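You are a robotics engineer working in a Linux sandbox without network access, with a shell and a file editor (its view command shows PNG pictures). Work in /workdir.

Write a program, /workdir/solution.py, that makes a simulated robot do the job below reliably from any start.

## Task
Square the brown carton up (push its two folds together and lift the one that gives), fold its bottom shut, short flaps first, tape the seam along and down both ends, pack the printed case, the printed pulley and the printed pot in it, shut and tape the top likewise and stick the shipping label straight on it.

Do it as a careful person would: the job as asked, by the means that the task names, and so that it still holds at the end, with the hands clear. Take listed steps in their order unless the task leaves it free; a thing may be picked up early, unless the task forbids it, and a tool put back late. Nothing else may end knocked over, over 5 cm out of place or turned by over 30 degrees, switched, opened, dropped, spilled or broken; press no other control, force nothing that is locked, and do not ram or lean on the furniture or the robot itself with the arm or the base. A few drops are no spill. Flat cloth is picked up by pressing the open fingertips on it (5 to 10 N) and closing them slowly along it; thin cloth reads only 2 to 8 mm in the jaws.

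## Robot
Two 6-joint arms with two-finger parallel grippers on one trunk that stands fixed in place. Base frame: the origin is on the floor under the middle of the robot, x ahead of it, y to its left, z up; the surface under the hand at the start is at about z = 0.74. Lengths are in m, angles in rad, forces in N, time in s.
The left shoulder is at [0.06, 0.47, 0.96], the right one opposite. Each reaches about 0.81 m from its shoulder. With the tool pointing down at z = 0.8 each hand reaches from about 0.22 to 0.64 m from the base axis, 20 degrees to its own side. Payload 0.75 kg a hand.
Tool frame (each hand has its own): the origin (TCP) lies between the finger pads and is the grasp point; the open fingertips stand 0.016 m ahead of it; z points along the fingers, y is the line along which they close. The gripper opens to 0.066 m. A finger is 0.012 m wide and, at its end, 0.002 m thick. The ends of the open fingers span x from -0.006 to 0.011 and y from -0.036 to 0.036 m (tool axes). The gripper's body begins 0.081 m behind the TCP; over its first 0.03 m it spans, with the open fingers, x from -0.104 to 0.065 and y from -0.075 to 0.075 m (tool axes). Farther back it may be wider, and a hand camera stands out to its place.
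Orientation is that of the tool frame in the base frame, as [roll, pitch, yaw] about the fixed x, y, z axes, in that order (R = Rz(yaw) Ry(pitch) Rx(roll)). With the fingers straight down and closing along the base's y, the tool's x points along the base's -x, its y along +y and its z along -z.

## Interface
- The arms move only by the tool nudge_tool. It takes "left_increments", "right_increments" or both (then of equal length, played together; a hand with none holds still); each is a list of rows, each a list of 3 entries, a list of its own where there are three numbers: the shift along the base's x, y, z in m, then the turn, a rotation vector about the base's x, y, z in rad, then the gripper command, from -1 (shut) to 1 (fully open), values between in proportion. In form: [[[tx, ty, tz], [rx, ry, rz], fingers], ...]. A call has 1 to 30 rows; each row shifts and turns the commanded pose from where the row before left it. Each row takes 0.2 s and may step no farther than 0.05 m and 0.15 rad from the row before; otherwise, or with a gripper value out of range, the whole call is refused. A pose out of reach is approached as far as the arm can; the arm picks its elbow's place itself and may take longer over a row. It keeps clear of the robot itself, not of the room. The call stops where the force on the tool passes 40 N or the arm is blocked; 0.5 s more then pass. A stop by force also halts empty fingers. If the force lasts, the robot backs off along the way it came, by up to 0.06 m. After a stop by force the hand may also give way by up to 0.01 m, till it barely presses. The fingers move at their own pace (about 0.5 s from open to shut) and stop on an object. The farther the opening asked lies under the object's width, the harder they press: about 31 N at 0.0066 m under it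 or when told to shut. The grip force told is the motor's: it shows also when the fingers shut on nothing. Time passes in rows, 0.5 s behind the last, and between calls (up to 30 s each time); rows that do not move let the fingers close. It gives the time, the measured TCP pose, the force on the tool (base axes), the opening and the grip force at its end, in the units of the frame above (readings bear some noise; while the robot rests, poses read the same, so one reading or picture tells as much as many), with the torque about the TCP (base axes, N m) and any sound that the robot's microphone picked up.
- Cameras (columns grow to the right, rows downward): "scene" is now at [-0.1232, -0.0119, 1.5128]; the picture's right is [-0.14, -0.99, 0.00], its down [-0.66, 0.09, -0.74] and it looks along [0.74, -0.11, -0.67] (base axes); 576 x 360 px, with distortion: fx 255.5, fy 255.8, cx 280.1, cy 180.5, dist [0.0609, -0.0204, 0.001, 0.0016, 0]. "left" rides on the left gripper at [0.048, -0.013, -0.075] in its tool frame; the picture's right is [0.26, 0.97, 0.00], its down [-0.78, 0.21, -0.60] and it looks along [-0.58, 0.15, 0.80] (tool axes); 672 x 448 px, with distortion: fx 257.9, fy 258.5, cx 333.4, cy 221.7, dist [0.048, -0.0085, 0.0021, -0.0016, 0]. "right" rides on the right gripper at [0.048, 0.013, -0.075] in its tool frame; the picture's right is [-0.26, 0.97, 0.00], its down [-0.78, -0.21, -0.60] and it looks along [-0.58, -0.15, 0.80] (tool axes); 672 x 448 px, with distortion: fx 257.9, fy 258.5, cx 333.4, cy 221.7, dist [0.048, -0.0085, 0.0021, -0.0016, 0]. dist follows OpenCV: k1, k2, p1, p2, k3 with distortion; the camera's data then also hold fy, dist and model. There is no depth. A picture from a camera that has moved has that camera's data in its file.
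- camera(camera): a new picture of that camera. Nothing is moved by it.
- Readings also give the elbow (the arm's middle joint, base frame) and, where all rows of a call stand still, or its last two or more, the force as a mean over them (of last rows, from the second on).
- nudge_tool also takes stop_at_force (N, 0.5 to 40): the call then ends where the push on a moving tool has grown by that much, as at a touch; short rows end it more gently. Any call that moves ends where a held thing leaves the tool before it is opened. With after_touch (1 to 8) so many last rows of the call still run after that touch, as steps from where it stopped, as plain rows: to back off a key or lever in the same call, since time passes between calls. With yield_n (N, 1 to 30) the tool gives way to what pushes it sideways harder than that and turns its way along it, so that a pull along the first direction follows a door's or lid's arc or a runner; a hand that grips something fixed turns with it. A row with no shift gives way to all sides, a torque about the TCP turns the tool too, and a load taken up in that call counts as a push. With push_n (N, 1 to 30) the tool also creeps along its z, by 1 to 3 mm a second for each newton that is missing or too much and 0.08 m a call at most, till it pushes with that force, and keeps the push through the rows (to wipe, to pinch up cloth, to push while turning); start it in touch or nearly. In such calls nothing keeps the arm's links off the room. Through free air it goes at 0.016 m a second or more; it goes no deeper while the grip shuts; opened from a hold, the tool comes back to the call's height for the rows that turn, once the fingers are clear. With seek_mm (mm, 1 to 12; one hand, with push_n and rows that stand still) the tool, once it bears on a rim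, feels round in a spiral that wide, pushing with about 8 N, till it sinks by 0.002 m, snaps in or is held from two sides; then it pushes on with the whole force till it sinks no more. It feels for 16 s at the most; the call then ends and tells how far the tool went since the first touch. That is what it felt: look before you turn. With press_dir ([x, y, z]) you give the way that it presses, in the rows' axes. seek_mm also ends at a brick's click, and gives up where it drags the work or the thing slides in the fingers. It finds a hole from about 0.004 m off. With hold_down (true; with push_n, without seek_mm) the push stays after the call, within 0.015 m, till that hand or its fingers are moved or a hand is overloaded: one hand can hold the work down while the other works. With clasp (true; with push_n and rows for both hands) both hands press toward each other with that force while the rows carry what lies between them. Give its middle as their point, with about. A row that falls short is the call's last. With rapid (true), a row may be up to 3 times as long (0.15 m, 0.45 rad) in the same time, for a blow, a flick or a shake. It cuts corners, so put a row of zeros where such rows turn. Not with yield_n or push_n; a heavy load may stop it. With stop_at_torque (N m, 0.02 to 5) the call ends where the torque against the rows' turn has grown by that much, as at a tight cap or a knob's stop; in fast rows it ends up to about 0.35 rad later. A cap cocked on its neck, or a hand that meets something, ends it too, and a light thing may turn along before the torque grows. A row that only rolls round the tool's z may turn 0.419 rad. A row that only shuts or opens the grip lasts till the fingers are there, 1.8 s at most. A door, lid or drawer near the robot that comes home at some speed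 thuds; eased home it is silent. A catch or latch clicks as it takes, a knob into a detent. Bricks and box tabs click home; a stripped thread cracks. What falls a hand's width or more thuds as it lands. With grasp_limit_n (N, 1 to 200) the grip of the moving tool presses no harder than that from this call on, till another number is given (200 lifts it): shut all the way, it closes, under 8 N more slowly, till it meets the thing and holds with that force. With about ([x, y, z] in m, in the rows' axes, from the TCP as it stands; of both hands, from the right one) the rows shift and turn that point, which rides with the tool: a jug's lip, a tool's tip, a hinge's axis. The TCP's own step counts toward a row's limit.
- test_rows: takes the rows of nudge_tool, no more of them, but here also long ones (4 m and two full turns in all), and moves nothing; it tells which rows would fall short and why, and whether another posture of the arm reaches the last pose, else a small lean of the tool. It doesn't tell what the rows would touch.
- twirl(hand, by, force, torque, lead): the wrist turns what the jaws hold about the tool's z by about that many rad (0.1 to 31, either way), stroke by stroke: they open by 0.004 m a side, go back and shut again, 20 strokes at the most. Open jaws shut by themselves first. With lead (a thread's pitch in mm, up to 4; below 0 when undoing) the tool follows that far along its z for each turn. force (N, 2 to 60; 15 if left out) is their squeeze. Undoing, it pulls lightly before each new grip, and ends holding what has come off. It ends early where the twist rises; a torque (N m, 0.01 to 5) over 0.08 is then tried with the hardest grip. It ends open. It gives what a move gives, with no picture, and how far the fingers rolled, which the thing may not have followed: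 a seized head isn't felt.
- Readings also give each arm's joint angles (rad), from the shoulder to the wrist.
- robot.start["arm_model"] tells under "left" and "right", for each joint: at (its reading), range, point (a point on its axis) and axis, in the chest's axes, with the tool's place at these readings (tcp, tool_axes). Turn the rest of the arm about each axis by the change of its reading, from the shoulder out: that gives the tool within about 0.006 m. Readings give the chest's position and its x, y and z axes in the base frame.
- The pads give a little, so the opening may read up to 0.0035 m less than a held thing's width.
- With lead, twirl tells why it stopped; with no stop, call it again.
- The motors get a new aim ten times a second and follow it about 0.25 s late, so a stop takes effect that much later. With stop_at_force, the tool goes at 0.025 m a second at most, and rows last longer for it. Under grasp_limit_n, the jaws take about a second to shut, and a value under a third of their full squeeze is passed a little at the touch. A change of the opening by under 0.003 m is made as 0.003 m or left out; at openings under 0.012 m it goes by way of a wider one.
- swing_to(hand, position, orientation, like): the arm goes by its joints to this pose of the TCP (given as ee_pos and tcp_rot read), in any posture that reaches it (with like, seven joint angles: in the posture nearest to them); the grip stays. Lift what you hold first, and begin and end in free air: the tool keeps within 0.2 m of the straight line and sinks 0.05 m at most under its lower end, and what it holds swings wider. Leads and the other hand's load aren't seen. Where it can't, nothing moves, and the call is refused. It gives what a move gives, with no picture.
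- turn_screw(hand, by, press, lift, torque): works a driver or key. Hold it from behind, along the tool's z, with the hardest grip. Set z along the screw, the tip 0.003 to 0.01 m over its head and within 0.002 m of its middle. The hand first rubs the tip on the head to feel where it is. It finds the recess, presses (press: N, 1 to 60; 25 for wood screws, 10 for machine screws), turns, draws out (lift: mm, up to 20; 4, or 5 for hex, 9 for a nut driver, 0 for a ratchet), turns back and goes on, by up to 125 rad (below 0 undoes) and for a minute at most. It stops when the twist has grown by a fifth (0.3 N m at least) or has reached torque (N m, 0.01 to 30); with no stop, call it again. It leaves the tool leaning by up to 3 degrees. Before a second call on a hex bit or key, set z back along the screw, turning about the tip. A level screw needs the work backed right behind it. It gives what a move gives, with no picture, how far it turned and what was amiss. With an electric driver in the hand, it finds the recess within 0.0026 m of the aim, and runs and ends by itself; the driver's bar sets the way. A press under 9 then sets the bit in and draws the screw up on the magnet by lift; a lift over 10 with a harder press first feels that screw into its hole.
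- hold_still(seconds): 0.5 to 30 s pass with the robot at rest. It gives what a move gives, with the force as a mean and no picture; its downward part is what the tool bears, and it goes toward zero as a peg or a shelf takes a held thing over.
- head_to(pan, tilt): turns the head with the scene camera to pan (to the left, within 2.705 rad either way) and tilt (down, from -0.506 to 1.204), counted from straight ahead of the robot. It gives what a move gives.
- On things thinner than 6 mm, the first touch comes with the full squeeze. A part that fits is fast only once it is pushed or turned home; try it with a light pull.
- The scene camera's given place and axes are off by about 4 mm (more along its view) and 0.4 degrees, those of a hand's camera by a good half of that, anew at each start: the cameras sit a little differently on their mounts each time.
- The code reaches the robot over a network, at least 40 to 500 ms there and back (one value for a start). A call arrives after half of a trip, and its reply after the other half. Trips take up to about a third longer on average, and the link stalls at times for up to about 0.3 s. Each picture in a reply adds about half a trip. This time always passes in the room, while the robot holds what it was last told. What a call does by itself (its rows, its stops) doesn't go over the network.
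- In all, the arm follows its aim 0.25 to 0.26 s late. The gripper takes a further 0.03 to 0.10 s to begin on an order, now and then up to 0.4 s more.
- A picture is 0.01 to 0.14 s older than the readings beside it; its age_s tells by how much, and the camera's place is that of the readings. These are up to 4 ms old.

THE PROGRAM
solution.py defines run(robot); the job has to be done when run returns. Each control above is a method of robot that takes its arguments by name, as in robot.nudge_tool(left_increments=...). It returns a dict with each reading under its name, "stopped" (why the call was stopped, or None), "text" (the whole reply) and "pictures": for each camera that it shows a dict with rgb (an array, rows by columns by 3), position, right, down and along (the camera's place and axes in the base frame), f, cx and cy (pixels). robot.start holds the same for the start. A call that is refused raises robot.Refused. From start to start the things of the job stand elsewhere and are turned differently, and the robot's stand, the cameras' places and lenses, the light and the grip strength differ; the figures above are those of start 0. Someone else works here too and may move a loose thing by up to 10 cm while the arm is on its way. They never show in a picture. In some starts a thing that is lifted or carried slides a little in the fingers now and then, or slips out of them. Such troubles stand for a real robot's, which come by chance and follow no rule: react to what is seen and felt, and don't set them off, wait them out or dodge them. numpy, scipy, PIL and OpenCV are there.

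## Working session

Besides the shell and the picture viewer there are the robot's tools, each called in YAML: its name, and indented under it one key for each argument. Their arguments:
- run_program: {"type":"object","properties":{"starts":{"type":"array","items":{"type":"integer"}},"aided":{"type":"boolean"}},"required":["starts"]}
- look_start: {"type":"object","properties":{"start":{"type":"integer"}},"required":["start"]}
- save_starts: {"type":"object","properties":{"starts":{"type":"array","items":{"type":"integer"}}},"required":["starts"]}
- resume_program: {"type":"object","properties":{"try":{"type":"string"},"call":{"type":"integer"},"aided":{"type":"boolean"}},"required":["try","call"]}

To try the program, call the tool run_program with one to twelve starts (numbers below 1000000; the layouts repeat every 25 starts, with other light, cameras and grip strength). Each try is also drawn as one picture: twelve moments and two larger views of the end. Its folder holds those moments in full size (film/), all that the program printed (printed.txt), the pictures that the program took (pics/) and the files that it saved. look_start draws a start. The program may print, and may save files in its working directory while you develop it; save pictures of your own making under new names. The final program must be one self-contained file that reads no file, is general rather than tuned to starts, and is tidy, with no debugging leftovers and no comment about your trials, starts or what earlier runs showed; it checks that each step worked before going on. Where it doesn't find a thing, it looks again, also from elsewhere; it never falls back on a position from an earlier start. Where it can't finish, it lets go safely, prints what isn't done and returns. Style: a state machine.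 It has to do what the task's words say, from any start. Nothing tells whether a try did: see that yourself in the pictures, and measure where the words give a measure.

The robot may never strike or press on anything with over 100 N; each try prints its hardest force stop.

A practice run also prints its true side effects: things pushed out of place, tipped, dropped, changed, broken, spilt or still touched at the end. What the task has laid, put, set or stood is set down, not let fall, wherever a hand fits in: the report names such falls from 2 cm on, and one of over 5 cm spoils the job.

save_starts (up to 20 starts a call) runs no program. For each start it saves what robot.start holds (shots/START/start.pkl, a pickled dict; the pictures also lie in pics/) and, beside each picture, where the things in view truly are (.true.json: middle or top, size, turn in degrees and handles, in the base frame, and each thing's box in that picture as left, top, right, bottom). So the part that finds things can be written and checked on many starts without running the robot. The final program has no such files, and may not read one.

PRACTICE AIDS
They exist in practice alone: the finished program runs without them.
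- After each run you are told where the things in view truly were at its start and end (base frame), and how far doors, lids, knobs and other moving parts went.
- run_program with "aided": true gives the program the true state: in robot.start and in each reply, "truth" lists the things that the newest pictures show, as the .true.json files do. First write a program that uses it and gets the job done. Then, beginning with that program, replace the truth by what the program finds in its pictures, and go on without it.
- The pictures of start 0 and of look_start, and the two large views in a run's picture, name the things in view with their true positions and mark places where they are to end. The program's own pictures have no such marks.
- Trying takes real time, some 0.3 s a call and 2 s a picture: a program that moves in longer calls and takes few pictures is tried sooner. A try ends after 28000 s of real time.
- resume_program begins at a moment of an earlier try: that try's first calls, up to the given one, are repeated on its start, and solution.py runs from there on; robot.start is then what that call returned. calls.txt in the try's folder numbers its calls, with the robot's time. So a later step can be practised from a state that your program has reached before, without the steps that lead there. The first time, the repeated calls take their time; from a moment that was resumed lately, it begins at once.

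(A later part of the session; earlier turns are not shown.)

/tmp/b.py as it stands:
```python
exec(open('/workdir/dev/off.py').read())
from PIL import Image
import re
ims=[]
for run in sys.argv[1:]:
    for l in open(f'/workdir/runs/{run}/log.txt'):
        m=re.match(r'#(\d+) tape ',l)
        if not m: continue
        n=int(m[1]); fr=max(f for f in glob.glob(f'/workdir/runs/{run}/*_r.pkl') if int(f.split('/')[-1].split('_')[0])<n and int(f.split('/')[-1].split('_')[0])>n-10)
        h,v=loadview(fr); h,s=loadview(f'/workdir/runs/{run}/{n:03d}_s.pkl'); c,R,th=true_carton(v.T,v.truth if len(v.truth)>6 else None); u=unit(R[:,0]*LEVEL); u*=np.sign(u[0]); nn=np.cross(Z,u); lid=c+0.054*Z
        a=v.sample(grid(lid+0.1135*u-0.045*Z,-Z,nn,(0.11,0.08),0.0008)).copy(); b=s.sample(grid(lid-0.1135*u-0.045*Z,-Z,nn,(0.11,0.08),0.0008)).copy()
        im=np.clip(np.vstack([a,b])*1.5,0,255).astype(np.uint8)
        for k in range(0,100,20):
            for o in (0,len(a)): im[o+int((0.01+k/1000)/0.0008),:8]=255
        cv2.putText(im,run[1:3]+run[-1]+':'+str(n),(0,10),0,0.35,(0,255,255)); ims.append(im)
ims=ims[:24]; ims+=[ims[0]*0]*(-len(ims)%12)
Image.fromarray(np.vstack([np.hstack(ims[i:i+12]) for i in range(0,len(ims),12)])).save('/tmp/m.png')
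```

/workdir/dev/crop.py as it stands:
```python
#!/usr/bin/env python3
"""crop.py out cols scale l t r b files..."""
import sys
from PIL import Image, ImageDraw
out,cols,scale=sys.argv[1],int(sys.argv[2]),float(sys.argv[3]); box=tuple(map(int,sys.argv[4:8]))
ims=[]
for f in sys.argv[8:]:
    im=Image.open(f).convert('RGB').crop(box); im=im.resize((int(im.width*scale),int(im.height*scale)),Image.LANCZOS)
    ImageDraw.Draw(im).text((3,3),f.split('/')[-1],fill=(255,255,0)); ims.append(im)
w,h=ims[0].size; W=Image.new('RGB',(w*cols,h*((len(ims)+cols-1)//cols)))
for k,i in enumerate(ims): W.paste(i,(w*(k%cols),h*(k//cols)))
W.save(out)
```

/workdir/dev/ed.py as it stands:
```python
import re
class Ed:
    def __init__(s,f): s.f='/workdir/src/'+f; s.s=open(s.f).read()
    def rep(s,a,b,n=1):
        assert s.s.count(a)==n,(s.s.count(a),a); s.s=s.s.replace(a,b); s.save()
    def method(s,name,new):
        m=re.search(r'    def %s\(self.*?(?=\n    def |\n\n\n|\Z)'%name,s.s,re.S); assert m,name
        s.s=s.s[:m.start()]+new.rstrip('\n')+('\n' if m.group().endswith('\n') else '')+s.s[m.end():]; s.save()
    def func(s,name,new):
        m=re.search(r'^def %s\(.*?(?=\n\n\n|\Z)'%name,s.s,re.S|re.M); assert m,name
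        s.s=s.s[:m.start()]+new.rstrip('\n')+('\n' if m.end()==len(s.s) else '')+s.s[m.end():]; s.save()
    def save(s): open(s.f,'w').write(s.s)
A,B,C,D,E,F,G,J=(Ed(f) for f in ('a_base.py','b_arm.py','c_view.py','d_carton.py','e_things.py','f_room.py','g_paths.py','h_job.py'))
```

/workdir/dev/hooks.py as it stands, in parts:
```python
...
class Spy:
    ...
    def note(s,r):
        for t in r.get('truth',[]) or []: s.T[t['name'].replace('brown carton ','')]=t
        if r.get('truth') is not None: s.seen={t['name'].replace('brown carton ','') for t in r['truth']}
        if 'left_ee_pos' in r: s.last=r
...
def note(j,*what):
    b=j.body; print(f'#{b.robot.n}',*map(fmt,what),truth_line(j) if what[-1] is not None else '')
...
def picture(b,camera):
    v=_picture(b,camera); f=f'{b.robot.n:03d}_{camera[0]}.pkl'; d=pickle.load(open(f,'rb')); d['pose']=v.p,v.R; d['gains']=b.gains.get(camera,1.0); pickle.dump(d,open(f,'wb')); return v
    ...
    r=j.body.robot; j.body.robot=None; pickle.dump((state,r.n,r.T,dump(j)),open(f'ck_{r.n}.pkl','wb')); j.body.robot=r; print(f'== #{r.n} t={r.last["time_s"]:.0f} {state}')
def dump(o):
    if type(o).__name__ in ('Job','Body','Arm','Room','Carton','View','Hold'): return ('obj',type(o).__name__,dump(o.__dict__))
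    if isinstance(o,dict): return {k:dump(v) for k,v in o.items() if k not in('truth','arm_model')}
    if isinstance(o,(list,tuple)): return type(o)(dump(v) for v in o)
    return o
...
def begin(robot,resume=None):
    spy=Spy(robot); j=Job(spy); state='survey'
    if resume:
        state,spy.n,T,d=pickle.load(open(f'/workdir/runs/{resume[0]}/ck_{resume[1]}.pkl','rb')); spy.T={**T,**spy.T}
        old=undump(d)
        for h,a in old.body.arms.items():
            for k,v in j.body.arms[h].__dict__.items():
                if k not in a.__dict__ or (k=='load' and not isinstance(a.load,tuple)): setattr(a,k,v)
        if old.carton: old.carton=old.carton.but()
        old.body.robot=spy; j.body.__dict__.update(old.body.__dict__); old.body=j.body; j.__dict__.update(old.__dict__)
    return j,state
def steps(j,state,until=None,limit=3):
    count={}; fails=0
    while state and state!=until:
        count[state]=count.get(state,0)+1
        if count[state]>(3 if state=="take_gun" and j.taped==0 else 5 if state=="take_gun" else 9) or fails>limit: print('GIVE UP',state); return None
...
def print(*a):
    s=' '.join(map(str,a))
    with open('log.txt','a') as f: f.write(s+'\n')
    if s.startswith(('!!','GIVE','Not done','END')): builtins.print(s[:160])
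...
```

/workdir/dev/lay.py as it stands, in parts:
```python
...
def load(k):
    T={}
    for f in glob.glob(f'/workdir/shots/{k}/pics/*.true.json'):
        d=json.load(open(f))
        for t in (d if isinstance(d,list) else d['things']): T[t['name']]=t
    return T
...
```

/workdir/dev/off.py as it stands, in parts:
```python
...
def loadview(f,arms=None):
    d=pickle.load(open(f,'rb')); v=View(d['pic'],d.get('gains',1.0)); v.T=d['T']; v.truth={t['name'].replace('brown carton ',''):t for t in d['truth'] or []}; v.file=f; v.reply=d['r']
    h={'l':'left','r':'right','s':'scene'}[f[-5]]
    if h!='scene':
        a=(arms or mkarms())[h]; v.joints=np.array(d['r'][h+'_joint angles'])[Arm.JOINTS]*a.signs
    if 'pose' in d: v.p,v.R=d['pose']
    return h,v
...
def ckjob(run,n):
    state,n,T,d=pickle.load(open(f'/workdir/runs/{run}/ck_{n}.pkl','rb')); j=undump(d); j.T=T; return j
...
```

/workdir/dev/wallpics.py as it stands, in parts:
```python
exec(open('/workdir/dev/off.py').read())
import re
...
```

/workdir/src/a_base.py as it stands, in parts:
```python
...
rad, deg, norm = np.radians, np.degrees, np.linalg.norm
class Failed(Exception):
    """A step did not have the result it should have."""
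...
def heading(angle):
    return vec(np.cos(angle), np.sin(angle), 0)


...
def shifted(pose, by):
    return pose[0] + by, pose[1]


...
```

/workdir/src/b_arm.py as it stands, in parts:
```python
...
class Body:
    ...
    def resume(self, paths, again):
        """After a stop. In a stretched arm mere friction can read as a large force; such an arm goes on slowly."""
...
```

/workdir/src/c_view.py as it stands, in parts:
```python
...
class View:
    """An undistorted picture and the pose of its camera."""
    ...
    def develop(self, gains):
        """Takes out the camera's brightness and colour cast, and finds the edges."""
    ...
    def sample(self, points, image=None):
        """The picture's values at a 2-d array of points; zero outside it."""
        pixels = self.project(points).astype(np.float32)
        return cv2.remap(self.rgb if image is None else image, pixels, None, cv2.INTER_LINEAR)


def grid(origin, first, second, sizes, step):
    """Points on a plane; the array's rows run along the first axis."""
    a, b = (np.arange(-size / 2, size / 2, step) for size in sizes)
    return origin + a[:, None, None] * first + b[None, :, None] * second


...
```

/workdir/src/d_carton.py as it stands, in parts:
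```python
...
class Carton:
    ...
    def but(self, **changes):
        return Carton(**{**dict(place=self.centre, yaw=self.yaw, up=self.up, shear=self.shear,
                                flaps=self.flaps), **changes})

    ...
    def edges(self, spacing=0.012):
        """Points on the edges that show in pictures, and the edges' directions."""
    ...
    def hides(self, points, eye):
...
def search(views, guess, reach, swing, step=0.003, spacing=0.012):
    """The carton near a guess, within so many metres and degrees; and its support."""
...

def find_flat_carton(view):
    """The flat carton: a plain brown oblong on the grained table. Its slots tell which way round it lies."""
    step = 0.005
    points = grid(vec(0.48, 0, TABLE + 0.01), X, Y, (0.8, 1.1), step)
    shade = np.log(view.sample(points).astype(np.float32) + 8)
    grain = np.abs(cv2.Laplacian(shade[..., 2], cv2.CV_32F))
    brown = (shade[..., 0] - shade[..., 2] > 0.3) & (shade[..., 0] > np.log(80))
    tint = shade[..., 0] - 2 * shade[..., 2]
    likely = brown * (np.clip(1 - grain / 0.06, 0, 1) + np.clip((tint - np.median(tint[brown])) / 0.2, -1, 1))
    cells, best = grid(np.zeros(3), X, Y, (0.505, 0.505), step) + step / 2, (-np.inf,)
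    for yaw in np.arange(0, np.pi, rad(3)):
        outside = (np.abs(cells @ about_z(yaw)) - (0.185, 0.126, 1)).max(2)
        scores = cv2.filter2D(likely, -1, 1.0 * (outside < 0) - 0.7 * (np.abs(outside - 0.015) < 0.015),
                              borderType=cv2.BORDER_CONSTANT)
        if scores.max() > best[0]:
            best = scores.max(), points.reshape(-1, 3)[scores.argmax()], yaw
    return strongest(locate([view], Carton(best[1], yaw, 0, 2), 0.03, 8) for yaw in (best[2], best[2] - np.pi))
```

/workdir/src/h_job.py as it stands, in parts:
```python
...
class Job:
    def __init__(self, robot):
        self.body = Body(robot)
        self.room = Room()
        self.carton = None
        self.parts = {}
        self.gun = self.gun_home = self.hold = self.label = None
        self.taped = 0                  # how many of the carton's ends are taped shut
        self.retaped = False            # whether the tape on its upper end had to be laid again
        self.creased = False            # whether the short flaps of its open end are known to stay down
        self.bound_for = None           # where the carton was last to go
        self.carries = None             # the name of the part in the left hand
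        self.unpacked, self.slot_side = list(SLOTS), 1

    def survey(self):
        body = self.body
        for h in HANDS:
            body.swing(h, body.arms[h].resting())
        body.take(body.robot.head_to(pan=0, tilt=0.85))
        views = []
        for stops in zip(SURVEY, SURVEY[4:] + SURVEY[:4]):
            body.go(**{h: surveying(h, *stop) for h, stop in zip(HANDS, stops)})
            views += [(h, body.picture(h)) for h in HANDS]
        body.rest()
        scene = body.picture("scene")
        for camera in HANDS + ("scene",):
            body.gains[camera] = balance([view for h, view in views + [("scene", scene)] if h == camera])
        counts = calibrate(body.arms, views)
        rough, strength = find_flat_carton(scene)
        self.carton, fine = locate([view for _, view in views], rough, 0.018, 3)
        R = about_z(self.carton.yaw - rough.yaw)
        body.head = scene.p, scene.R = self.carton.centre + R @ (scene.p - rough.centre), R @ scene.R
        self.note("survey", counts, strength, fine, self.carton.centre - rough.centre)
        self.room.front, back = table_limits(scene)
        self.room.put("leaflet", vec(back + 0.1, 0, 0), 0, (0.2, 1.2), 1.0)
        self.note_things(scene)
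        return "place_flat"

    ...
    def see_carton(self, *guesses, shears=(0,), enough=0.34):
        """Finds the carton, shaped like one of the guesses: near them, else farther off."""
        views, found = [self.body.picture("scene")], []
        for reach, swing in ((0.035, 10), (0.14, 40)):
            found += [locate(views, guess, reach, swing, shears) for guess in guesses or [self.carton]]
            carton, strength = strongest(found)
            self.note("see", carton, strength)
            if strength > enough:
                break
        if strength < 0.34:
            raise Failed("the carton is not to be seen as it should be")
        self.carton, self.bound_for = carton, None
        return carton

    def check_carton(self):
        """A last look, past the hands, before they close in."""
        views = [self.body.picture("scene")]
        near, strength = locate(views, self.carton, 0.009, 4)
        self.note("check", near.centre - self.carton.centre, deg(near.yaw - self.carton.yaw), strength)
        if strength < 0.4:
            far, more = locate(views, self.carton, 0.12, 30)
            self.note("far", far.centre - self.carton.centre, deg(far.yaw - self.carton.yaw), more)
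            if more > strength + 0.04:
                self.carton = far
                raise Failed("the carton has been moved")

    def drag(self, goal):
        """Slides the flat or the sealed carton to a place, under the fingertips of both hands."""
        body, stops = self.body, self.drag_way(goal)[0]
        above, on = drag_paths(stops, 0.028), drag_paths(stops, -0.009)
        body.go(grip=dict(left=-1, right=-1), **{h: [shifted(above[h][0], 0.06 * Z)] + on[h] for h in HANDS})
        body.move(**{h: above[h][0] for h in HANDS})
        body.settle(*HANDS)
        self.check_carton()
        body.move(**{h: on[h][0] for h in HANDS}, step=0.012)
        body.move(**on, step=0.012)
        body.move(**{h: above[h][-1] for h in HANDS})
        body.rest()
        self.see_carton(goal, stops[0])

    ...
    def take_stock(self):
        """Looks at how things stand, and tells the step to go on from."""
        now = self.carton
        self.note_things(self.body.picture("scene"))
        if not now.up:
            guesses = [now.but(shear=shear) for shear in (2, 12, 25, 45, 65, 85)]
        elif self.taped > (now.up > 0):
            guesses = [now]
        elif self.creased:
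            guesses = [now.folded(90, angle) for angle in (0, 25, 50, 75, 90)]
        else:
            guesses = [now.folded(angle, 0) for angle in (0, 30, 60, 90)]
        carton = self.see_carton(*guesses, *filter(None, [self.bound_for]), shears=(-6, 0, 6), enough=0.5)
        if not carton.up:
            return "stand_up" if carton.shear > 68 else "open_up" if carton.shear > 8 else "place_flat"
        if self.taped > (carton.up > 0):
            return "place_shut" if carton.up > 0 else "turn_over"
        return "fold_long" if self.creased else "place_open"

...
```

```bash
cd /workdir && sed -n 300,335p runs/122_start24/log.txt | cut -c1-220; ls runs/122_start24/film; cat src/c_view.py | sed -n 1,137p
```

```text
== #489 t=857 put_gun
== #503 t=891 check_tape
#508 see C[412 -63]y-30s90 0.422 
#509 feeder [ 656 -330  815] 1.4 None 
#509 tape [16 11 10  8  9  7] 0.158 19 [17 16 14 14 13 13] 
== #509 t=903 place_shut
#509 goal C[412 -63]y-30s90 ((25, -1), 18) 
== #509 t=903 take_label
#512 label [ 655 -337  815] 6 0.782 1.36 T[ 655 -334  815]y-85t0 None 
#517 again [3 0 0] 1.34 None 
== #520 t=934 lay_label
#521 see C[412 -64]y-30s90 0.429  T:[417 -64 792] y151 s89 u_z0.00 v_z1.00 T?/100/91/91
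#527 hangs [ -6   5 101] 2 0.483 T[386 -81 947]y-120t14 -30.2 None 
#532 check [ 8 -2  0] 1.99 0.337  T:[417 -64 792] y151 s89 u_z0.00 v_z1.00 T?/100/91/91
#532 far [-44  29   0] -4.44 0.386  T:[417 -64 792] y151 s89 u_z0.00 v_z1.00 T?/100/91/91
!! FAILED 532 lay_label the carton has been moved
== #532 t=962 recover
== #533 t=965 lay_label
#534 see C[405 -63]y-26s90 0.327  T:[417 -64 792] y151 s89 u_z0.00 v_z1.00 T?/100/91/91
#534 see C[472  16]y-53s90 0.335  T:[417 -64 792] y151 s89 u_z0.00 v_z1.00 T?/100/91/91
!! FAILED 534 lay_label the carton is not to be seen as it should be
== #534 t=965 recover
== #535 t=967 lay_label
#536 see C[405 -68]y-33s90 0.331  T:[417 -64 792] y151 s89 u_z0.00 v_z1.00 T?/100/91/91
#536 see C[415 -64]y-30s90 0.375  T:[417 -64 792] y151 s89 u_z0.00 v_z1.00 T?/100/91/91
#542 hangs [ -9   7 102] 2 0.484 T[390 -81 945]y-120t15 -30.2 None 
#544 hangs [ 7 -1 98] 0 0.409 T[398 -87 948]y-122t15 -30.2 None 
#548 check [0 8 0] -2.41 0.336  T:[417 -64 792] y151 s89 u_z0.00 v_z1.00 T?/100/91/91
#548 far [2 1 0] -0.919 0.333  T:[417 -64 792] y151 s89 u_z0.00 v_z1.00 T?/100/91/91
!! FAILED 554 lay_label an arm was stopped: stopped in row 4 (right hand): the force on the tool passed its limit at 40 N (the readings are from after the stop) (hand on the other arm); the commanded pose is now the meas
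== #554 t=992 recover
!! FAILED 558 recover an arm was stopped: stopped in row 2 (left hand): the force on the tool passed its limit at 40 N (the readings are from after the stop); the commanded pose is now the measured one
== #558 t=998 recover
!! FAILED 562 recover an arm was stopped: stopped in row 3 (left hand): the force on the tool passed its limit at 40 N (the readings are from after the stop); the commanded pose is now the measured one
== #562 t=1003 recover
GIVE UP recover
00_0s.png
01_126s.png
02_353s.png
03_466s.png
04_500s.png
05_631s.png
06_679s.png
07_811s.png
08_903s.png
09_935s.png
10_977s.png
11_1003s.png


# ---------------------------------------------------------------- cameras

class View:
    """An undistorted picture and the pose of its camera."""

    def __init__(self, picture, gains=1.0):
        self.p = np.array(picture["position"], float)
        self.R = Rotation.from_matrix(
            np.column_stack([picture["right"], picture["down"], picture["along"]])).as_matrix()
        self.given = self.p, self.R
        self.focal = vec(picture["f"], picture.get("fy", picture["f"]))
        self.centre = vec(picture["cx"], picture["cy"])
        K = np.eye(3)
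        K[:2, :2], K[:2, 2] = np.diag(self.focal), self.centre
        self.raw = cv2.undistort(np.ascontiguousarray(picture["rgb"]), K,
                                 np.array(picture.get("dist", np.zeros(5)), float))
        self.joints = None
        self.develop(gains)

    def develop(self, gains):
        """Takes out the camera's brightness and colour cast, and finds the edges."""
        self.rgb = np.clip(self.raw * gains, 0, 255).astype(np.uint8)
        self.hsv = cv2.cvtColor(self.rgb, cv2.COLOR_RGB2HSV)
        smooth = cv2.GaussianBlur(self.rgb.astype(np.float32), (0, 0), 0.8) + 8
        # the robot is dark and grey, and so is whatever the picture does not cover
        self.dark = (smooth[..., 0] < 1.3 * smooth[..., 2]) & (smooth.max(2) < 95)
        shade = np.log(smooth @ vec(0.25, 0.35, 0.4).astype(np.float32))
        self.slope = np.dstack([cv2.Sobel(shade, cv2.CV_32F, *order) / 4 for order in ((1, 0), (0, 1))]
                               + [np.ones_like(shade)])
        self.slope[ndimage.binary_dilation(self.dark, iterations=2, border_value=1)] = 0

    def project(self, points):
        local = (points - self.p) @ self.R
        return local[..., :2] / np.maximum(local[..., 2:], 1e-3) * self.focal + self.centre

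    def rays(self, pixels):
        flat = (np.asarray(pixels, float) - self.centre) / self.focal
        return np.concatenate([flat, np.ones(flat.shape[:-1] + (1,))], -1) @ self.R.T

    def on_plane(self, pixels, point, normal=Z):
        rays = self.rays(pixels)
        return self.p + rays * ((point - self.p) @ normal / (rays @ normal))[..., None]

    def sample(self, points, image=None):
        """The picture's values at a 2-d array of points; zero outside it."""
        pixels = self.project(points).astype(np.float32)
        return cv2.remap(self.rgb if image is None else image, pixels, None, cv2.INTER_LINEAR)


def grid(origin, first, second, sizes, step):
    """Points on a plane; the array's rows run along the first axis."""
    a, b = (np.arange(-size / 2, size / 2, step) for size in sizes)
    return origin + a[:, None, None] * first + b[None, :, None] * second


def balance(views):
    """Gains that give the table its usual colour in the pictures of one camera."""
    points = grid(vec(0.48, 0, TABLE), X, Y, (0.36, 0.9), 0.01)
    rgb = np.vstack([view.sample(points, view.raw).reshape(-1, 3) for view in views]).astype(float)
    gains = vec(200, 168, 126) / np.percentile(rgb[(rgb[:, 0] > 1.15 * rgb[:, 2]) & (rgb[:, 0] > 70)], 70, axis=0)
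    for view in views:
        view.develop(gains)
    return gains


def grain_marks(view):
    """Marks in the table's grain: their places as seen from this view, and what they look like."""
    points = grid(vec(0.52, 0, TABLE), X, Y, (0.66, 1.4), 0.001)
    grey = cv2.cvtColor(view.sample(points), cv2.COLOR_RGB2GRAY)
    usable = (grey > 70) & (norm(points - view.p, axis=2) < 0.6)
    keys, looks = cv2.SIFT_create(1500, contrastThreshold=0.01).detectAndCompute(
        grey, cv2.erode(usable.astype(np.uint8), np.ones((13, 13))))
    pixels = np.array([key.pt[::-1] for key in keys]).reshape(-1, 2)
    return points[0, 0] + 0.001 * np.pad(pixels, ((0, 0), (0, 1))), looks


def shared_marks(a, b):
    """Places of the marks that two views have in common, as each of them sees them."""
    near = (np.abs(a[0][:, None, 0] - b[0][:, 0]) < 0.07) & (np.abs(a[0][:, None, 1] - b[0][:, 1]) < 0.07)
    if near.sum() < 1000:
        return None
    pairs = [(m[0].queryIdx, m[0].trainIdx)
             for m in cv2.BFMatcher().knnMatch(a[1], b[1], 2, mask=near.astype(np.uint8))
             if len(m) == 2 and m[0].distance < 0.75 * m[1].distance]
    if len(pairs) < 15:
        return None
    first, second = (marks[0][list(index)] for marks, index in zip((a, b), zip(*pairs)))
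    good = cv2.findHomography(first[:, :2], second[:, :2], cv2.RANSAC, 0.001)[1]
    if good is None or good.sum() < 12:
        return None
    good = np.flatnonzero(good)
    good = good[np.linspace(0, len(good) - 1, min(len(good), 40)).astype(int)]
    return first[good], second[good]


def calibrate(arms, views):
    """Finds the errors of joints and camera mounts that make all views of the table agree.

    views is a list of (hand, View). Returns the numbers of agreeing marks for the two hands.
    """
    marks = [grain_marks(view) for _, view in views]
    index, rays = [], []
    for i, j in itertools.combinations(range(len(views)), 2):
        shared = shared_marks(marks[i], marks[j])
        if shared:
            index += [(i, j)] * len(shared[0])
            rays.append(np.stack([(points - views[k][1].p) @ views[k][1].R
                                  for k, points in zip((i, j), shared)], 1))
    if not rays:
        return [0, 0]
    index, rays = np.array(index), np.vstack(rays)
    spread = np.tile([0.005, 0.003, 0.003] + [0.04] * 3 + [0.0025] * 3 + [0.005] * 3, 2)
    heights = np.array([view.p[2] for _, view in views])[index].sum(1) - 2 * TABLE

    def errors(x):
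        x = dict(zip(HANDS, (x * spread).reshape(2, 12)))
        p, R = map(np.array, zip(*(arms[h].camera(view, x[h][:6], x[h][6:]) for h, view in views)))
        p, d = p[index], np.einsum("nkij,nkj->nki", R[index], rays)
        hits = p[..., :2] + d[..., :2] * (TABLE - p[..., 2:]) / d[..., 2:]
        return (hits[:, 0] - hits[:, 1]) * (heights / (p[..., 2].sum(1) - 2 * TABLE))[:, None]

    x = np.zeros(24)
    for tolerance in (0.03, 0.01, 0.004, 0.002, 0.002, 0.002):
        e = errors(x)
        J = np.array([(errors(x + 1e-4 * dx) - e).ravel() / 1e-4 for dx in np.eye(24)])
        weight = np.repeat(1 / (1 + (norm(e, axis=1) / tolerance) ** 2), 2) / 0.004 ** 2
        x -= np.linalg.solve((J * weight) @ J.T + np.eye(24), (J * weight) @ e.ravel() + x)
    for h, found in zip(HANDS, (x * spread).reshape(2, 12)):
        arm = arms[h]
        arm.goal, arm.q = arm.goal + found[:6] - arm.offset, arm.q + found[:6] - arm.offset
        arm.offset, arm.mount = found[:6], found[6:]
    for h, view in views:
        view.p, view.R = arms[h].camera(view, arms[h].offset, arms[h].mount)
    agreeing = index[norm(errors(x), axis=1) < 0.003]
    return [sum(views[i][0] == h for i in agreeing.ravel()) for h in HANDS]
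```

```bash
cd /workdir && python3 dev/crop.py /tmp/m.png 3 2 180 80 480 300 runs/122_start24/521_s.png runs/122_start24/532_s.png runs/122_start24/548_s.png; python3 -c "
from PIL import Image
a=Image.open('/workdir/runs/122_start24/film/11_1003s.png'); print(a.size)
b=Image.open('/tmp/m.png'); c=Image.new('RGB',(max(a.size[0],b.size[0]),a.size[1]+b.size[1])); c.paste(b,(0,0)); c.paste(a,(0,b.size[1])); c.save('/tmp/m.png')"
```

```text
(640, 400)
```

View /tmp/m.png

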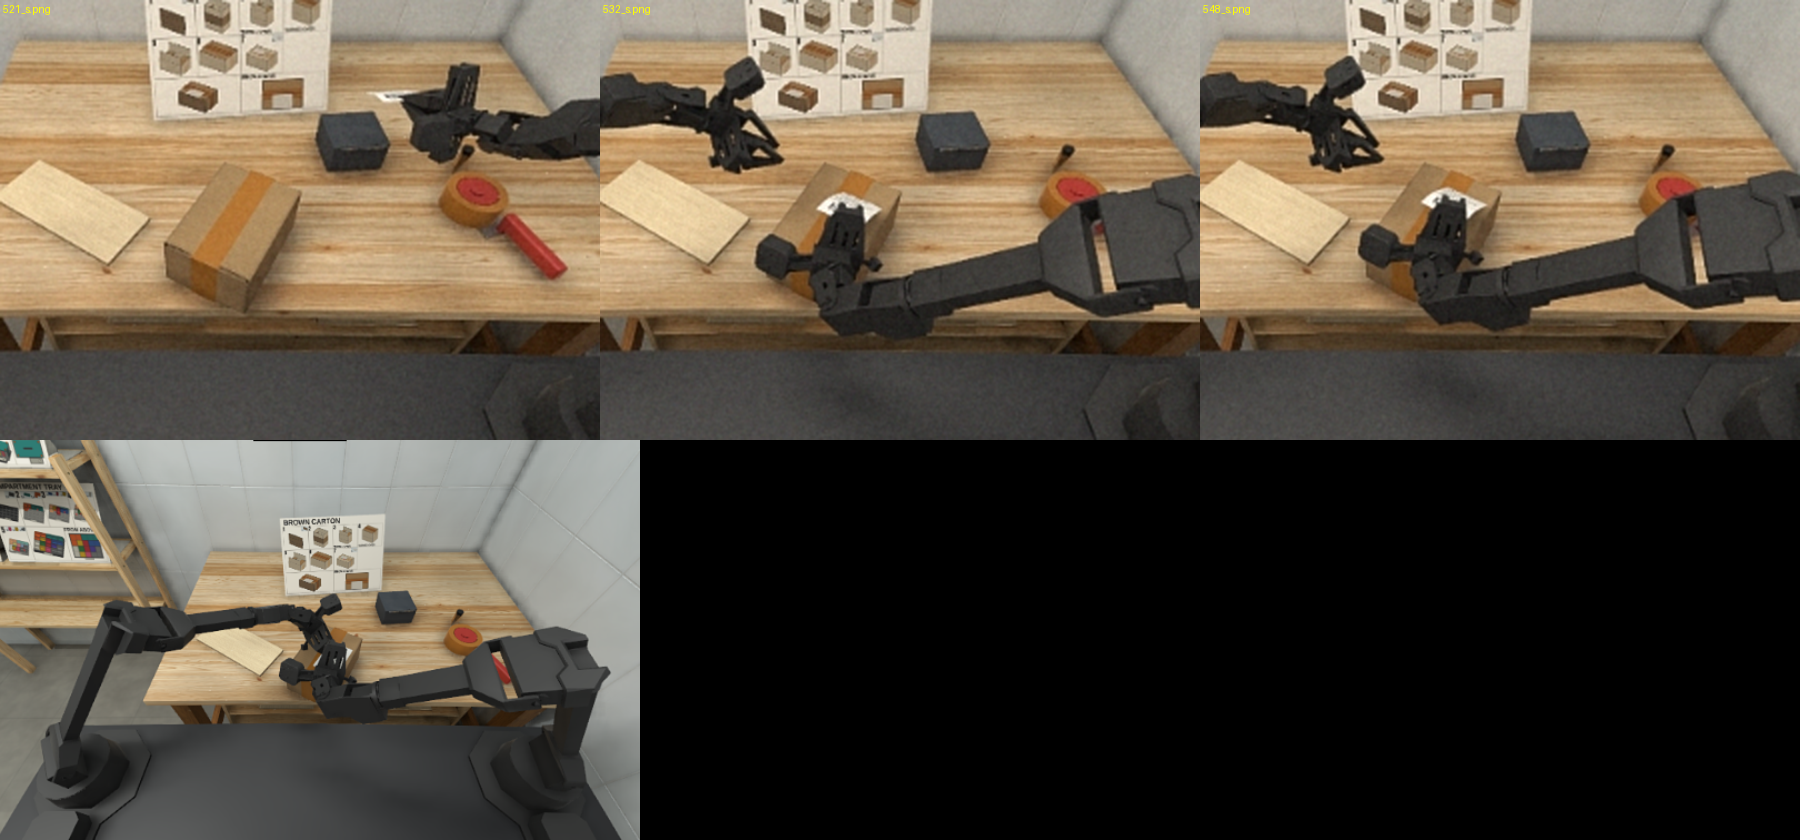

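```bash
cd /workdir && sed -n 1,60p dev/off.py | cut -c1-200
```

```text
import glob,pickle,sys,time,os
for f in sorted(glob.glob('/workdir/src/*.py')): exec(compile(open(f).read(),f,'exec'))
np.set_printoptions(precision=2,suppress=True,linewidth=200)
def mm(v): return (1e3*np.asarray(v)).round(1)
MODEL=pickle.load(open('/workdir/shots/0/start.pkl','rb'))['arm_model']
def mkarms():
    A={h:Arm(h,MODEL[h],vec(0,0,0.96)) for h in HANDS}
    for a in A.values(): a.goal=a.q=np.zeros(6)
    return A
def loadview(f,arms=None):
    d=pickle.load(open(f,'rb')); v=View(d['pic'],d.get('gains',1.0)); v.T=d['T']; v.truth={t['name'].replace('brown carton ',''):t for t in d['truth'] or []}; v.file=f; v.reply=d['r']
    h={'l':'left','r':'right','s':'scene'}[f[-5]]
    if h!='scene':
        a=(arms or mkarms())[h]; v.joints=np.array(d['r'][h+'_joint angles'])[Arm.JOINTS]*a.signs
    if 'pose' in d: v.p,v.R=d['pose']
    return h,v
def hsv(v): return cv2.cvtColor(v.rgb,cv2.COLOR_RGB2HSV)
def true_carton(T,seen=None):
    """centre, R, shear"""
    S={k:v for k,v in T.items() if seen is None or k in seen}
    th=S['left wall']['now'] if 'left wall' in S else 180-S['back wall']['now'] if 'back wall' in S else S['right wall']['now'] if 'right wall' in S else 90
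    e=vec(np.cos(rad(th)),0,np.sin(rad(th))); P=[];Q=[];D=[];E=[]; f=-0.075*e
    M={'front':(f,0.0505,-X),'back':(f+0.15*e,0.0505,X),'left':(f+0.075*e-0.11*X,0.0465,e),'right':(f+0.075*e+0.11*X,0.0465,-e)}
    for s_,(p,hv,ax) in M.items():
        for n,sg in (('bottom',-1),('top',1)):
            t=S.get(f'{s_} {n} flap')
            if t: P.append(p+sg*hv*Y); Q.append(t['pivot']); D.append(-sg*ax); E.append(t['axis'])
    if len(P)<2: return None
    for n in ('left wall','back wall'):
        if n in S: D.append(-Y); E.append(S[n]['axis'])
    P,Q,D,E=map(np.array,(P,Q,D,E))
    R=Rotation.align_vectors(np.vstack([Q-Q.mean(0),0.05*E]),np.vstack([P-P.mean(0),0.05*D]))[0].as_matrix()
    return Q.mean(0)-R@P.mean(0),R,th
def overlay(v,c,scale=3,box=None,im=None):
    pts,_=c.edges(0.006); pts=pts[~c.hides(pts,v.p)]
    if im is None: im=cv2.resize(v.rgb,None,fx=scale,fy=scale,interpolation=cv2.INTER_CUBIC)
    for p in (v.project(pts)+0.5)*scale-0.5: cv2.circle(im,(int(round(p[0])),int(round(p[1]))),1,(0,255,255),-1)
    return im if box is None else im[box[1]*scale:box[3]*scale,box[0]*scale:box[2]*scale]
class FakeRobot:
    start=pickle.load(open('/workdir/shots/0/start.pkl','rb'))
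def layout_job(k):
    L=pickle.load(open('/workdir/dev/L.pkl','rb'))[k]; T=L['T']; j=Job(FakeRobot()); c,R,th=true_carton(T)
    j.carton=Carton(c,bearing(R[:,0]),0,2); j.room.front,back=L['lim']; j.room.put("leaflet", vec(back + 0.1, 0, 0), 0, (0.2, 1.2), 1.0)
    g=L['gun'] or (vec(0.42,-0.34,0.769),0.0)
    if 'red tape gun' in T: g=vec(*T['red tape gun']['centre']),rad(T['red tape gun']['yaw'])
    t=T['shipping label']; G=globals(); old=G['find_gun'],G['find_part'],G['find_feeder']
    G['find_gun']=lambda v:g; G['find_part']=lambda v,n,f=0.749:(vec(*T['printed '+n]['centre'][:2],f),rad(T['printed '+n]['yaw'])); G['find_feeder']=lambda v:(vec(*t['centre']),rad(t['yaw']+90),1)
    j.note_things(None); G['find_gun'],G['find_part'],G['find_feeder']=old
    for h in HANDS: j.body.arms[h].goal=j.body.arms[h].resting()
    return j
def undump(o):
    if isinstance(o,tuple) and len(o)==3 and isinstance(o[0],str) and o[0]=='obj':
        x=object.__new__(globals()[o[1]]); x.__dict__.update(undump(o[2])); return x
    if isinstance(o,dict): return {k:undump(v) for k,v in o.items()}
    if isinstance(o,(list,tuple)): return type(o)(undump(v) for v in o)
    return o
def ckjob(run,n):
    state,n,T,d=pickle.load(open(f'/workdir/runs/{run}/ck_{n}.pkl','rb')); j=undump(d); j.T=T; return j
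def true_gun(G):
    c=vec(*G['centre']); d=vec(*G['handles'][0])-c
```

```bash
cd /workdir && cat > /tmp/a.py <<'E'
exec(open('/workdir/dev/off.py').read())
import re
def same(old,new,carton,by=np.zeros(3)):
    points=carton.edges(0.004)[0]; points=points[~carton.hides(points,old.p)]
    points=points+grid(np.zeros(3),X,Y,(0.009,0.009),0.003).reshape(-1,1,3)
    a,b=old.sample(points+by,old.slope).reshape(-1,3),new.sample(points,new.slope).reshape(-1,3)
    seen=np.minimum(a[:,2],b[:,2])>0.99
    a,b=(s[seen,:2]/(norm(s[seen,:2],axis=1,keepdims=True)+0.08) for s in (a,b))
    return (a*b).sum()/(norm(a)*norm(b)+1e-9),seen.mean()
res={}
for r in sorted(glob.glob('/workdir/runs/1[01][29]_start*')+glob.glob('/workdir/runs/117_*')+glob.glob('/workdir/runs/122_*')):
    last=None; ck=None
    for l in open(r+'/log.txt'):
        m=re.match(r'== #(\d+) t=\d+ (\w+)',l)
        if m: ck=int(m[1]); st=m[2]; continue
        m=re.match(r'#(\d+) (see|survey|check) ',l)
        if not m: continue
        if m[2]!='check': last=int(m[1]); continue
        try:
            old=loadview(f'{r}/{last:03d}_s.pkl')[1]; new=loadview(f'{r}/{int(m[1]):03d}_s.pkl')[1]; old.develop(new.rgb.sum((0,1))*0+pickle.load(open(new.file,'rb')).get('gains',1.0)); old.p,old.R=new.p,new.R
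            c=ckjob(r.split('/')[-1],ck).carton.but()
        except Exception as e: print('skip',r,l[:20],e); continue
        s,f=same(old,new,c); mv=max(same(old,new,c,0.02*heading(a))[0] for a in (0,1,2,3,4,5))
        res.setdefault(st,[]).append((s,f,mv))
        if s<0.7: print(r[-14:],st,l[:50].strip(),round(s,2),round(f,2),round(mv,2))
for k,v in res.items(): v=np.array(v); print(k,len(v),'same min/med',v[:,0].min().round(2),np.median(v[:,0]).round(2),'seen',v[:,1].min().round(2),'moved max/med',v[:,2].max().round(2),np.median(v[:,2]).round(2))
E
OMP_NUM_THREADS=1 python3 /tmp/a.py
```

```text
Traceback (most recent call last):
  File "/tmp/a.py", line 13, in <module>
    for l in open(r+'/log.txt'):
             ~~~~^^^^^^^^^^^^^^
FileNotFoundError: [Errno 2] No such file or directory: '/workdir/runs/102_start20/log.txt'
```

```bash
cd /workdir && sed -i "s#1\[01\]\[29\]_start\*')#112_start*')+glob.glob('/workdir/runs/109_start*')#" /tmp/a.py && OMP_NUM_THREADS=1 python3 /tmp/a.py
```

```text
open_up 28 same min/med 0.9 0.96 seen 0.82 moved max/med 0.6 0.39
stand_up 24 same min/med 0.95 0.98 seen 0.68 moved max/med 0.56 0.44
place_open 19 same min/med 0.92 0.97 seen 0.51 moved max/med 0.68 0.57
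fold_short 33 same min/med 0.89 0.95 seen 0.41 moved max/med 0.72 0.53
fold_long 82 same min/med 0.94 0.98 seen 0.71 moved max/med 0.62 0.47
place_flat 18 same min/med 0.92 0.94 seen 0.64 moved max/med 0.61 0.41
turn_over 18 same min/med 0.88 0.94 seen 0.77 moved max/med 0.46 0.4
put_part 27 same min/med 0.87 0.92 seen 0.63 moved max/med 0.67 0.57
place_shut 5 same min/med 0.81 0.82 seen 0.67 moved max/med 0.59 0.48
lay_label 7 same min/med 0.81 0.84 seen 0.43 moved max/med 0.42 0.36
```

```bash
cd /workdir && python3 - <<'E'
s=open('/tmp/a.py').read()
s=s[:s.index('res={}')]+'''
for r in sorted(glob.glob('/workdir/runs/112_start*')+glob.glob('/workdir/runs/117_*')+glob.glob('/workdir/runs/122_*')):
    last=None; ck=None; armed=False
    for l in open(r+'/log.txt'):
        m=re.match(r'== #(\\d+) t=\\d+ (\\w+)',l)
        if m: ck=int(m[1]); st=m[2]; armed=False; continue
        m=re.match(r'#(\\d+) (see|survey|check) ',l)
        if not m: continue
        if m[2]=='check': armed=st.startswith('place'); continue
        if armed:
            armed=False
            old=loadview(f'{r}/{last:03d}_s.pkl')[1]; new=loadview(f'{r}/{int(m[1]):03d}_s.pkl')[1]; old.develop(pickle.load(open(new.file,'rb')).get('gains',1.0)); old.p,old.R=new.p,new.R
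            c=ckjob(r.split('/')[-1],ck).carton.but(); q=re.search(r'C\\[ *(-?\\d+) +(-?\\d+)\\]y(-?\\d+)',l)
            print(st,(np.array([int(q[1]),int(q[2])])-1e3*c.centre[:2]).round(),round(int(q[3])-deg(c.yaw)),round(same(old,new,c)[0],2))
        last=int(m[1])
'''
open('/tmp/b.py','w').write(s)
E
OMP_NUM_THREADS=1 python3 /tmp/b.py | sort -k1,1 | awk '{print}' | paste - - 
```

```text
place_flat [ 0. 17.] -18 0.21	place_flat [ 1. 12.] -14 0.11
place_flat [-11.  62.] 3 0.14	place_flat [-12.  -2.] -2 0.41
place_flat [-17.  -3.] 10 0.32	place_flat [-20.   6.] 1 0.44
place_flat [-21.  45.] 2 0.3	place_flat [-27. -28.] -3 0.01
place_flat [-29.  16.] 0 0.36	place_flat [-31. -28.] -3 0.1
place_flat [-33.  -9.] -2 0.31	place_flat [-41. -20.] 2 0.15
place_flat [-51. -19.] -1 0.27	place_flat [1. 4.] 12 -0.03
place_flat [2. 9.] 8 0.12	place_open [  29. -111.] 0 0.11
place_open [  34. -156.] -1 -0.02	place_open [  46. -128.] 0 0.3
place_open [  52. -149.] -1 0.09	place_open [  55. -143.] -3 0.0
place_open [  72. -134.] -3 0.13	place_open [ -1. 114.] 0 0.02
place_open [-15.   8.] -6 0.44	place_open [-17. -11.] 4 0.35
place_open [-20.   0.] 2 0.43	place_open [-23.  30.] -2 0.02
place_open [-3. -4.] 1 0.77	place_open [-6. -2.] -2 0.72
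place_open [1. 0.] -1 0.7	place_open [11. 21.] 4 0.26
place_shut [-10.   5.] -18 0.37	place_shut [-8. 91.] 2 -0.12
place_shut [54. 11.] 2 -0.2	place_shut [70. 71.] 4 0.03
```

```bash
cd /workdir && df -h /workdir | tail -1 && python3 - <<'E'
exec(open('/workdir/dev/ed.py').read())
D.rep('''def find_flat_carton(view):''','''def likeness(old, new, carton):
    """How alike two pictures from one place are along the carton's edges, where the robot does not hide them."""
    points = carton.edges(0.004)[0]
    points = points[~carton.hides(points, old.p)] + grid(np.zeros(3), X, Y, (0.009, 0.009), 0.003).reshape(-1, 1, 3)
    a, b = (view.sample(points, view.slope).reshape(-1, 3) for view in (old, new))
    seen = np.minimum(a[:, 2], b[:, 2]) > 0.99
    a, b = (slope[seen, :2] / (norm(slope[seen, :2], axis=1, keepdims=True) + 0.08) for slope in (a, b))
    return (a * b).sum() / (norm(a) * norm(b) + 1e-9)


def find_flat_carton(view):''')
J.method('check_carton','''    def check_carton(self):
        """A last look, past the hands, before they close in."""
        alike = likeness(self.last_look, self.body.picture("scene"), self.carton)
        self.note("check", alike)
        if alike < 0.62:
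            raise Failed("the carton has been moved")
''')
J.rep('''        self.carton, self.bound_for = carton, None
''','''        self.carton, self.last_look, self.bound_for = carton, views[0], None
''')
J.rep('''        self.carton = None
''','''        self.carton = self.last_look = None
''')
J.rep('''        self.note("survey", counts''','''        self.last_look = scene
        self.note("survey", counts''')
J.rep('''return "stand_up" if carton.shear > 68 else "open_up" if carton.shear > 8 else "place_flat"''','''return "stand_up" if carton.shear > 68 else "place_flat"''')
J.rep("[shifted(above[h][0], 0.06 * Z)]","[shifted(above[h][0], 0.08 * Z)]")
h=open('/workdir/dev/hooks.py').read()
h=h.replace("""def dump(o):
""","""def dump(o):
    if type(o).__name__=='View': return ('obj','View',{k:v for k,v in o.__dict__.items() if k in('p','R','focal','centre','raw')})
""")
h=h.replace("""j.__dict__.update(old.__dict__)
""","""j.__dict__.update(old.__dict__)
        if j.last_look is None:
            n=max(int(f[:-6]) for f in os.listdir(f'/workdir/runs/{resume[0]}') if f.endswith('_s.pkl') and int(f[:-6])<=resume[1])
            j.last_look=View(pickle.load(open(f'/workdir/runs/{resume[0]}/{n:03d}_s.pkl','rb'))['pic']); j.last_look.p,j.last_look.R=j.body.head
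        j.last_look.develop(j.body.gains['scene'])
""")
open('/workdir/dev/hooks.py','w').write(h)
E
cat src/e_things.py
```

```text
/dev/vda        252G  9.7G   72G  12% /


# ---------------------------------------------------------------- the other things

HUES = {"gun": (0, 7, 125), "pulley": (68, 20, 80), "case": (107, 10, 110), "pot": (131, 12, 90)}
PART_SIZES = {"case": (0.081, 0.053, 0.028), "pulley": (0.052, 0.052, 0.03), "pot": (0.054, 0.054, 0.04)}
PART_GIRTH = {"case": (0.001, 0.027), "pulley": (0.001, 0.019), "pot": (0.012, 0.036)}    # heights of full width
PART_FOOT = TABLE + 0.009
LABEL_SIZE, FEEDER_TOP = (0.114, 0.076), TABLE + 0.075
# The tape gun's axes: x toward its nose, z along its roll.
HUB, HANDLE, ROLLER = vec(0.035, 0.008, 0), vec(-0.094, -0.016, 0), vec(0.141, -0.05, 0)


def coloured(view, name):
    hue, spread, saturation = HUES[name]
    return ((np.abs(wrap(view.hsv[..., 0] - float(hue), 180)) <= spread)
            & (view.hsv[..., 1] > saturation) & (view.hsv[..., 2] > 25))


def patches(view, mask, height, least, most):
    """Patches of a mask over the table whose area (m2) is within bounds, the largest first.

    Each comes as its pixels, laid on the level plane at this height.
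    """
    count, labels, stats, _ = cv2.connectedComponentsWithStats(mask.astype(np.uint8))
    found = []
    for k in np.flatnonzero(stats[:, 4] > 15)[1:]:
        pixels = np.argwhere(labels == k)[:, ::-1]
        points = view.on_plane(pixels, height * Z)
        middle = points.mean(0)
        depth = (middle - view.p) @ view.R[:, 2]
        area = len(pixels) * depth ** 3 / view.focal.prod() / norm(middle - view.p)
        if 0.15 < middle[0] < 0.8 and abs(middle[1]) < 0.68 and least < area < most:
            found.append((area, points))
    return [points for _, points in sorted(found, key=lambda f: -f[0])]


def find_part(view, name, foot=PART_FOOT):
    """Middle of the foot of a part that stands at this height, and the bearing of its longer side; or None."""
    mask = cv2.morphologyEx(coloured(view, name).astype(np.float32), cv2.MORPH_CLOSE, np.ones((3, 3)))
    low, high = foot + vec(*PART_GIRTH[name])
    for blob in patches(view, mask > 0, (low + high) / 2, 0.001, 0.008):
        points = grid(blob.mean(0) * LEVEL, X, Y, (0.13, 0.13), 0.001)
        plan = points[np.minimum(view.sample(points + low * Z, mask), view.sample(points + high * Z, mask)) > 0.5]
        if len(plan) > 600:
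            return plan.mean(0) + foot * Z, bearing(np.linalg.eigh(np.cov(plan.T))[1][:, -1])
    return None


def find_gun(view):
    """Middle and bearing of the lying tape gun, from its red hub and handle; or None."""
    red = patches(view, coloured(view, "gun"), TABLE + 0.056, 0.0015, 0.007)
    for hub, handle in itertools.permutations(red, 2):
        long_hub, long_handle = (np.sqrt(np.linalg.eigvalsh(np.cov(p.T))[-1]) for p in (hub, handle))
        hub, handle = hub.mean(0), view.on_plane(view.project(handle.mean(0)), (TABLE + 0.029) * Z)
        if long_hub < 0.026 < long_handle and abs(norm((hub - handle)[:2]) - norm(HUB - HANDLE)) < 0.015:
            yaw = bearing(hub - handle) - bearing(HUB - HANDLE)
            return vec(*((hub + handle - about_z(yaw) @ (HUB + HANDLE)) / 2)[:2], TABLE + 0.029), yaw
    return None


def find_handle(view, yaw):
    """As find_gun, from a near view of the handle alone and its rough bearing."""
    for points in patches(view, coloured(view, "gun"), TABLE + 0.038, 0.0015, 0.005):
        way = np.linalg.eigh(np.cov(points.T))[1][:, -1]
        way *= np.sign(way @ heading(yaw))
        low, high = np.percentile(points @ way, (1, 99))
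        if 0.1 < high - low < 0.15:
            middle = points.mean(0) + ((low + high) / 2 - points.mean(0) @ way) * way
            return vec(*(middle - about_z(bearing(way)) @ HANDLE)[:2], TABLE + 0.029), bearing(way)
    return None


def whiteness(rgb):
    """1 for white paper, 0 for card, wood and whatever is dark."""
    rgb = rgb.astype(np.float32) + 1
    return np.clip((rgb[..., 2] / rgb[..., 0] - 0.72) / 0.12, 0, 1) * np.clip((rgb[..., 0] - 100) / 40, 0, 1)


def best_oblong(view, image, near, reach, yaws, step, fit, slant=np.eye(3)):
    """Where on a level or slanted plane an image best shows the label: place, bearing and score.

    fit(mean, outside, x, y) gives the scores; mean(cells) is the image's mean over these cells,
    which lie so far outside the label's outline, at x along it and y across it.
    """
    points = grid(near, *slant.T[:2], np.broadcast_to(2 * np.array(reach) + 0.18, 2), step)
    plane = view.sample(points, image.astype(np.float32))
    cells = grid(np.zeros(3), X, Y, ((2 * int(0.09 / step) + 0.5) * step,) * 2, step) + step / 4
    found = []
    for yaw in yaws:
        x, y, _ = np.moveaxis(cells @ about_z(yaw), 2, 0)
        scores = fit(lambda part: cv2.filter2D(plane, -1, part / part.sum(), borderType=cv2.BORDER_CONSTANT),
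                     np.maximum(np.abs(x) - LABEL_SIZE[0] / 2, np.abs(y) - LABEL_SIZE[1] / 2), x, y)
        found.append((points.reshape(-1, 3)[scores.argmax()], yaw, float(scores.max())))
    return max(found, key=lambda f: f[2])


def find_feeder(view):
    """The label on its feeder, by the dark rim round its held end. Its bearing points to that end."""
    def fit(mean, outside, x, y):
        rim = (np.abs(outside - 0.01) < 0.007) & (x > -0.02)
        sides = [mean(rim & side) for side in (y > 0.04, y < -0.04, x > 0.06)]
        return np.min(sides, 0) - mean(outside < -0.002)

    return best_oblong(view, (view.dark & view.raw.any(2)) - whiteness(view.rgb), vec(0.55, 0, FEEDER_TOP),
                       (0.2, 0.45), rad(np.arange(-90, 90, 4)), 0.003, fit)


def find_label(view, near, yaw, reach=0.02, swing=10, droop=0):
    """The white label near a place, by its outline."""
    def fit(mean, outside, x, y):
        return mean(np.abs(outside + 0.002) < 0.002) - mean(np.abs(outside - 0.002) < 0.002)

    return best_oblong(view, whiteness(view.rgb), near, reach,
                       yaw + rad(np.arange(-swing, swing + 0.1, 1)), 0.001, fit,
                       turn(heading(yaw + np.pi / 2), rad(droop)))


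def table_limits(view):
    """The x of the table's front edge, and of the white leaflet or wall behind the work."""
    points = grid(vec(0.55, 0, TABLE), X, Y, (0.8, 0.8), 0.004)
    rgb = view.sample(points).astype(np.float32)
    wood = (rgb[..., 0] > 1.2 * rgb[..., 2]) & (rgb[..., 0] > 130)
    white = ndimage.binary_opening(whiteness(rgb) > 0.5, np.ones((1, 30)))
    xs = points[:, 0, 0]
    return xs[(wood.mean(1) > 0.5).argmax()], xs[((white.any(1) & (xs > 0.6)) | (xs > 0.85)).argmax()]


def tint(rgb):
    """How far a colour leans from blue to red: tape more than card."""
    red, _, blue = np.moveaxis(rgb.astype(np.float32) + 4, -1, 0)
    return (red - blue) / (red + blue)


def amber(rgb):
    """1 for tape, 0 for card and for whatever is pale or dark."""
    return np.clip((tint(rgb) - 0.38) / 0.15, 0, 1) * (rgb[..., 1] > 0.4 * rgb[..., 0]) * (rgb[..., 0] > 36)


def tape_on(view, points, across):
    """For each point, how much more the card looks like tape there than to both sides of it."""
    tints = tint(view.sample(points[:, None] + np.arange(-0.06, 0.0601, 0.004)[:, None] * across))
    return np.median(tints[:, 12:19], 1) - np.median(np.hstack([tints[:, :5], tints[:, -5:]]), 1)


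def find_seam(view, carton):
    """The shut carton, put right sideways and in its bearing by the dark line between its flaps, or the tape on it."""
    along, step = np.arange(-0.11, 0.07, 0.003), 0.0005
    rgb = view.sample(carton.lid + along[:, None, None] * carton.u + step * np.arange(-120, 121)[:, None] * carton.n)
    shade = np.log(rgb.astype(np.float32).sum(2) + 20)
    line = np.clip(np.minimum(np.roll(shade, 6, 1), np.roll(shade, -6, 1)) - shade, 0, 0.4)
    tints = ndimage.uniform_filter1d(tint(rgb), 12, axis=1)
    strip = sum(np.clip(np.roll(tints, 40 * way, 1) - np.roll(tints, 53 * way, 1), 0, 0.1) for way in (1, -1))
    marks = line + strip
    score, aside, slope = max(
        (marks[np.arange(len(along)), np.rint(120 + (aside + slope * along) / step).astype(int)].mean(), aside, slope)
        for aside in np.arange(-0.02, 0.0201, step) for slope in np.arange(-0.14, 0.141, 0.005))
    return carton.but(place=carton.centre + aside * carton.n, yaw=carton.yaw + slope), score


def find_roller(view, carton, near, reach):
    """Middle of the roller, seen from ahead, near a place; with `reach`, also at another height.

    Also gives the gun's lean to the left, from the place of the roll over it, and a score.
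    """
    step, row = 0.001, 50
    points = grid(near + 0.06 * Z, Z, carton.n, (0.22, 0.16), step)
    plane = amber(view.sample(points)) * ~carton.hides(points[:, 80] - 0.004 * Z, view.p)[:, None]
    window = np.r_[np.full(6, -1 / 12), np.full(48, 1 / 48), np.full(6, -1 / 12)][None]
    strip = cv2.filter2D(plane, -1, window, borderType=cv2.BORDER_CONSTANT)
    middle = strip[row - 4:row + 25].mean(0).argmax()
    if reach:
        row = 22 + np.cumsum(plane[10:75, max(middle - 12, 0):middle + 12].mean(1) - 0.45).argmin()
        middle = strip[row - 4:row + 25].mean(0).argmax()
    roll = strip[row + 80:row + 130].mean(0).argmax()
    return (near + step * ((row - 50) * Z + (middle - 80.5) * carton.n), (roll - middle) * step / 0.106,
            strip[row - 4:row + 25, middle].mean())
```

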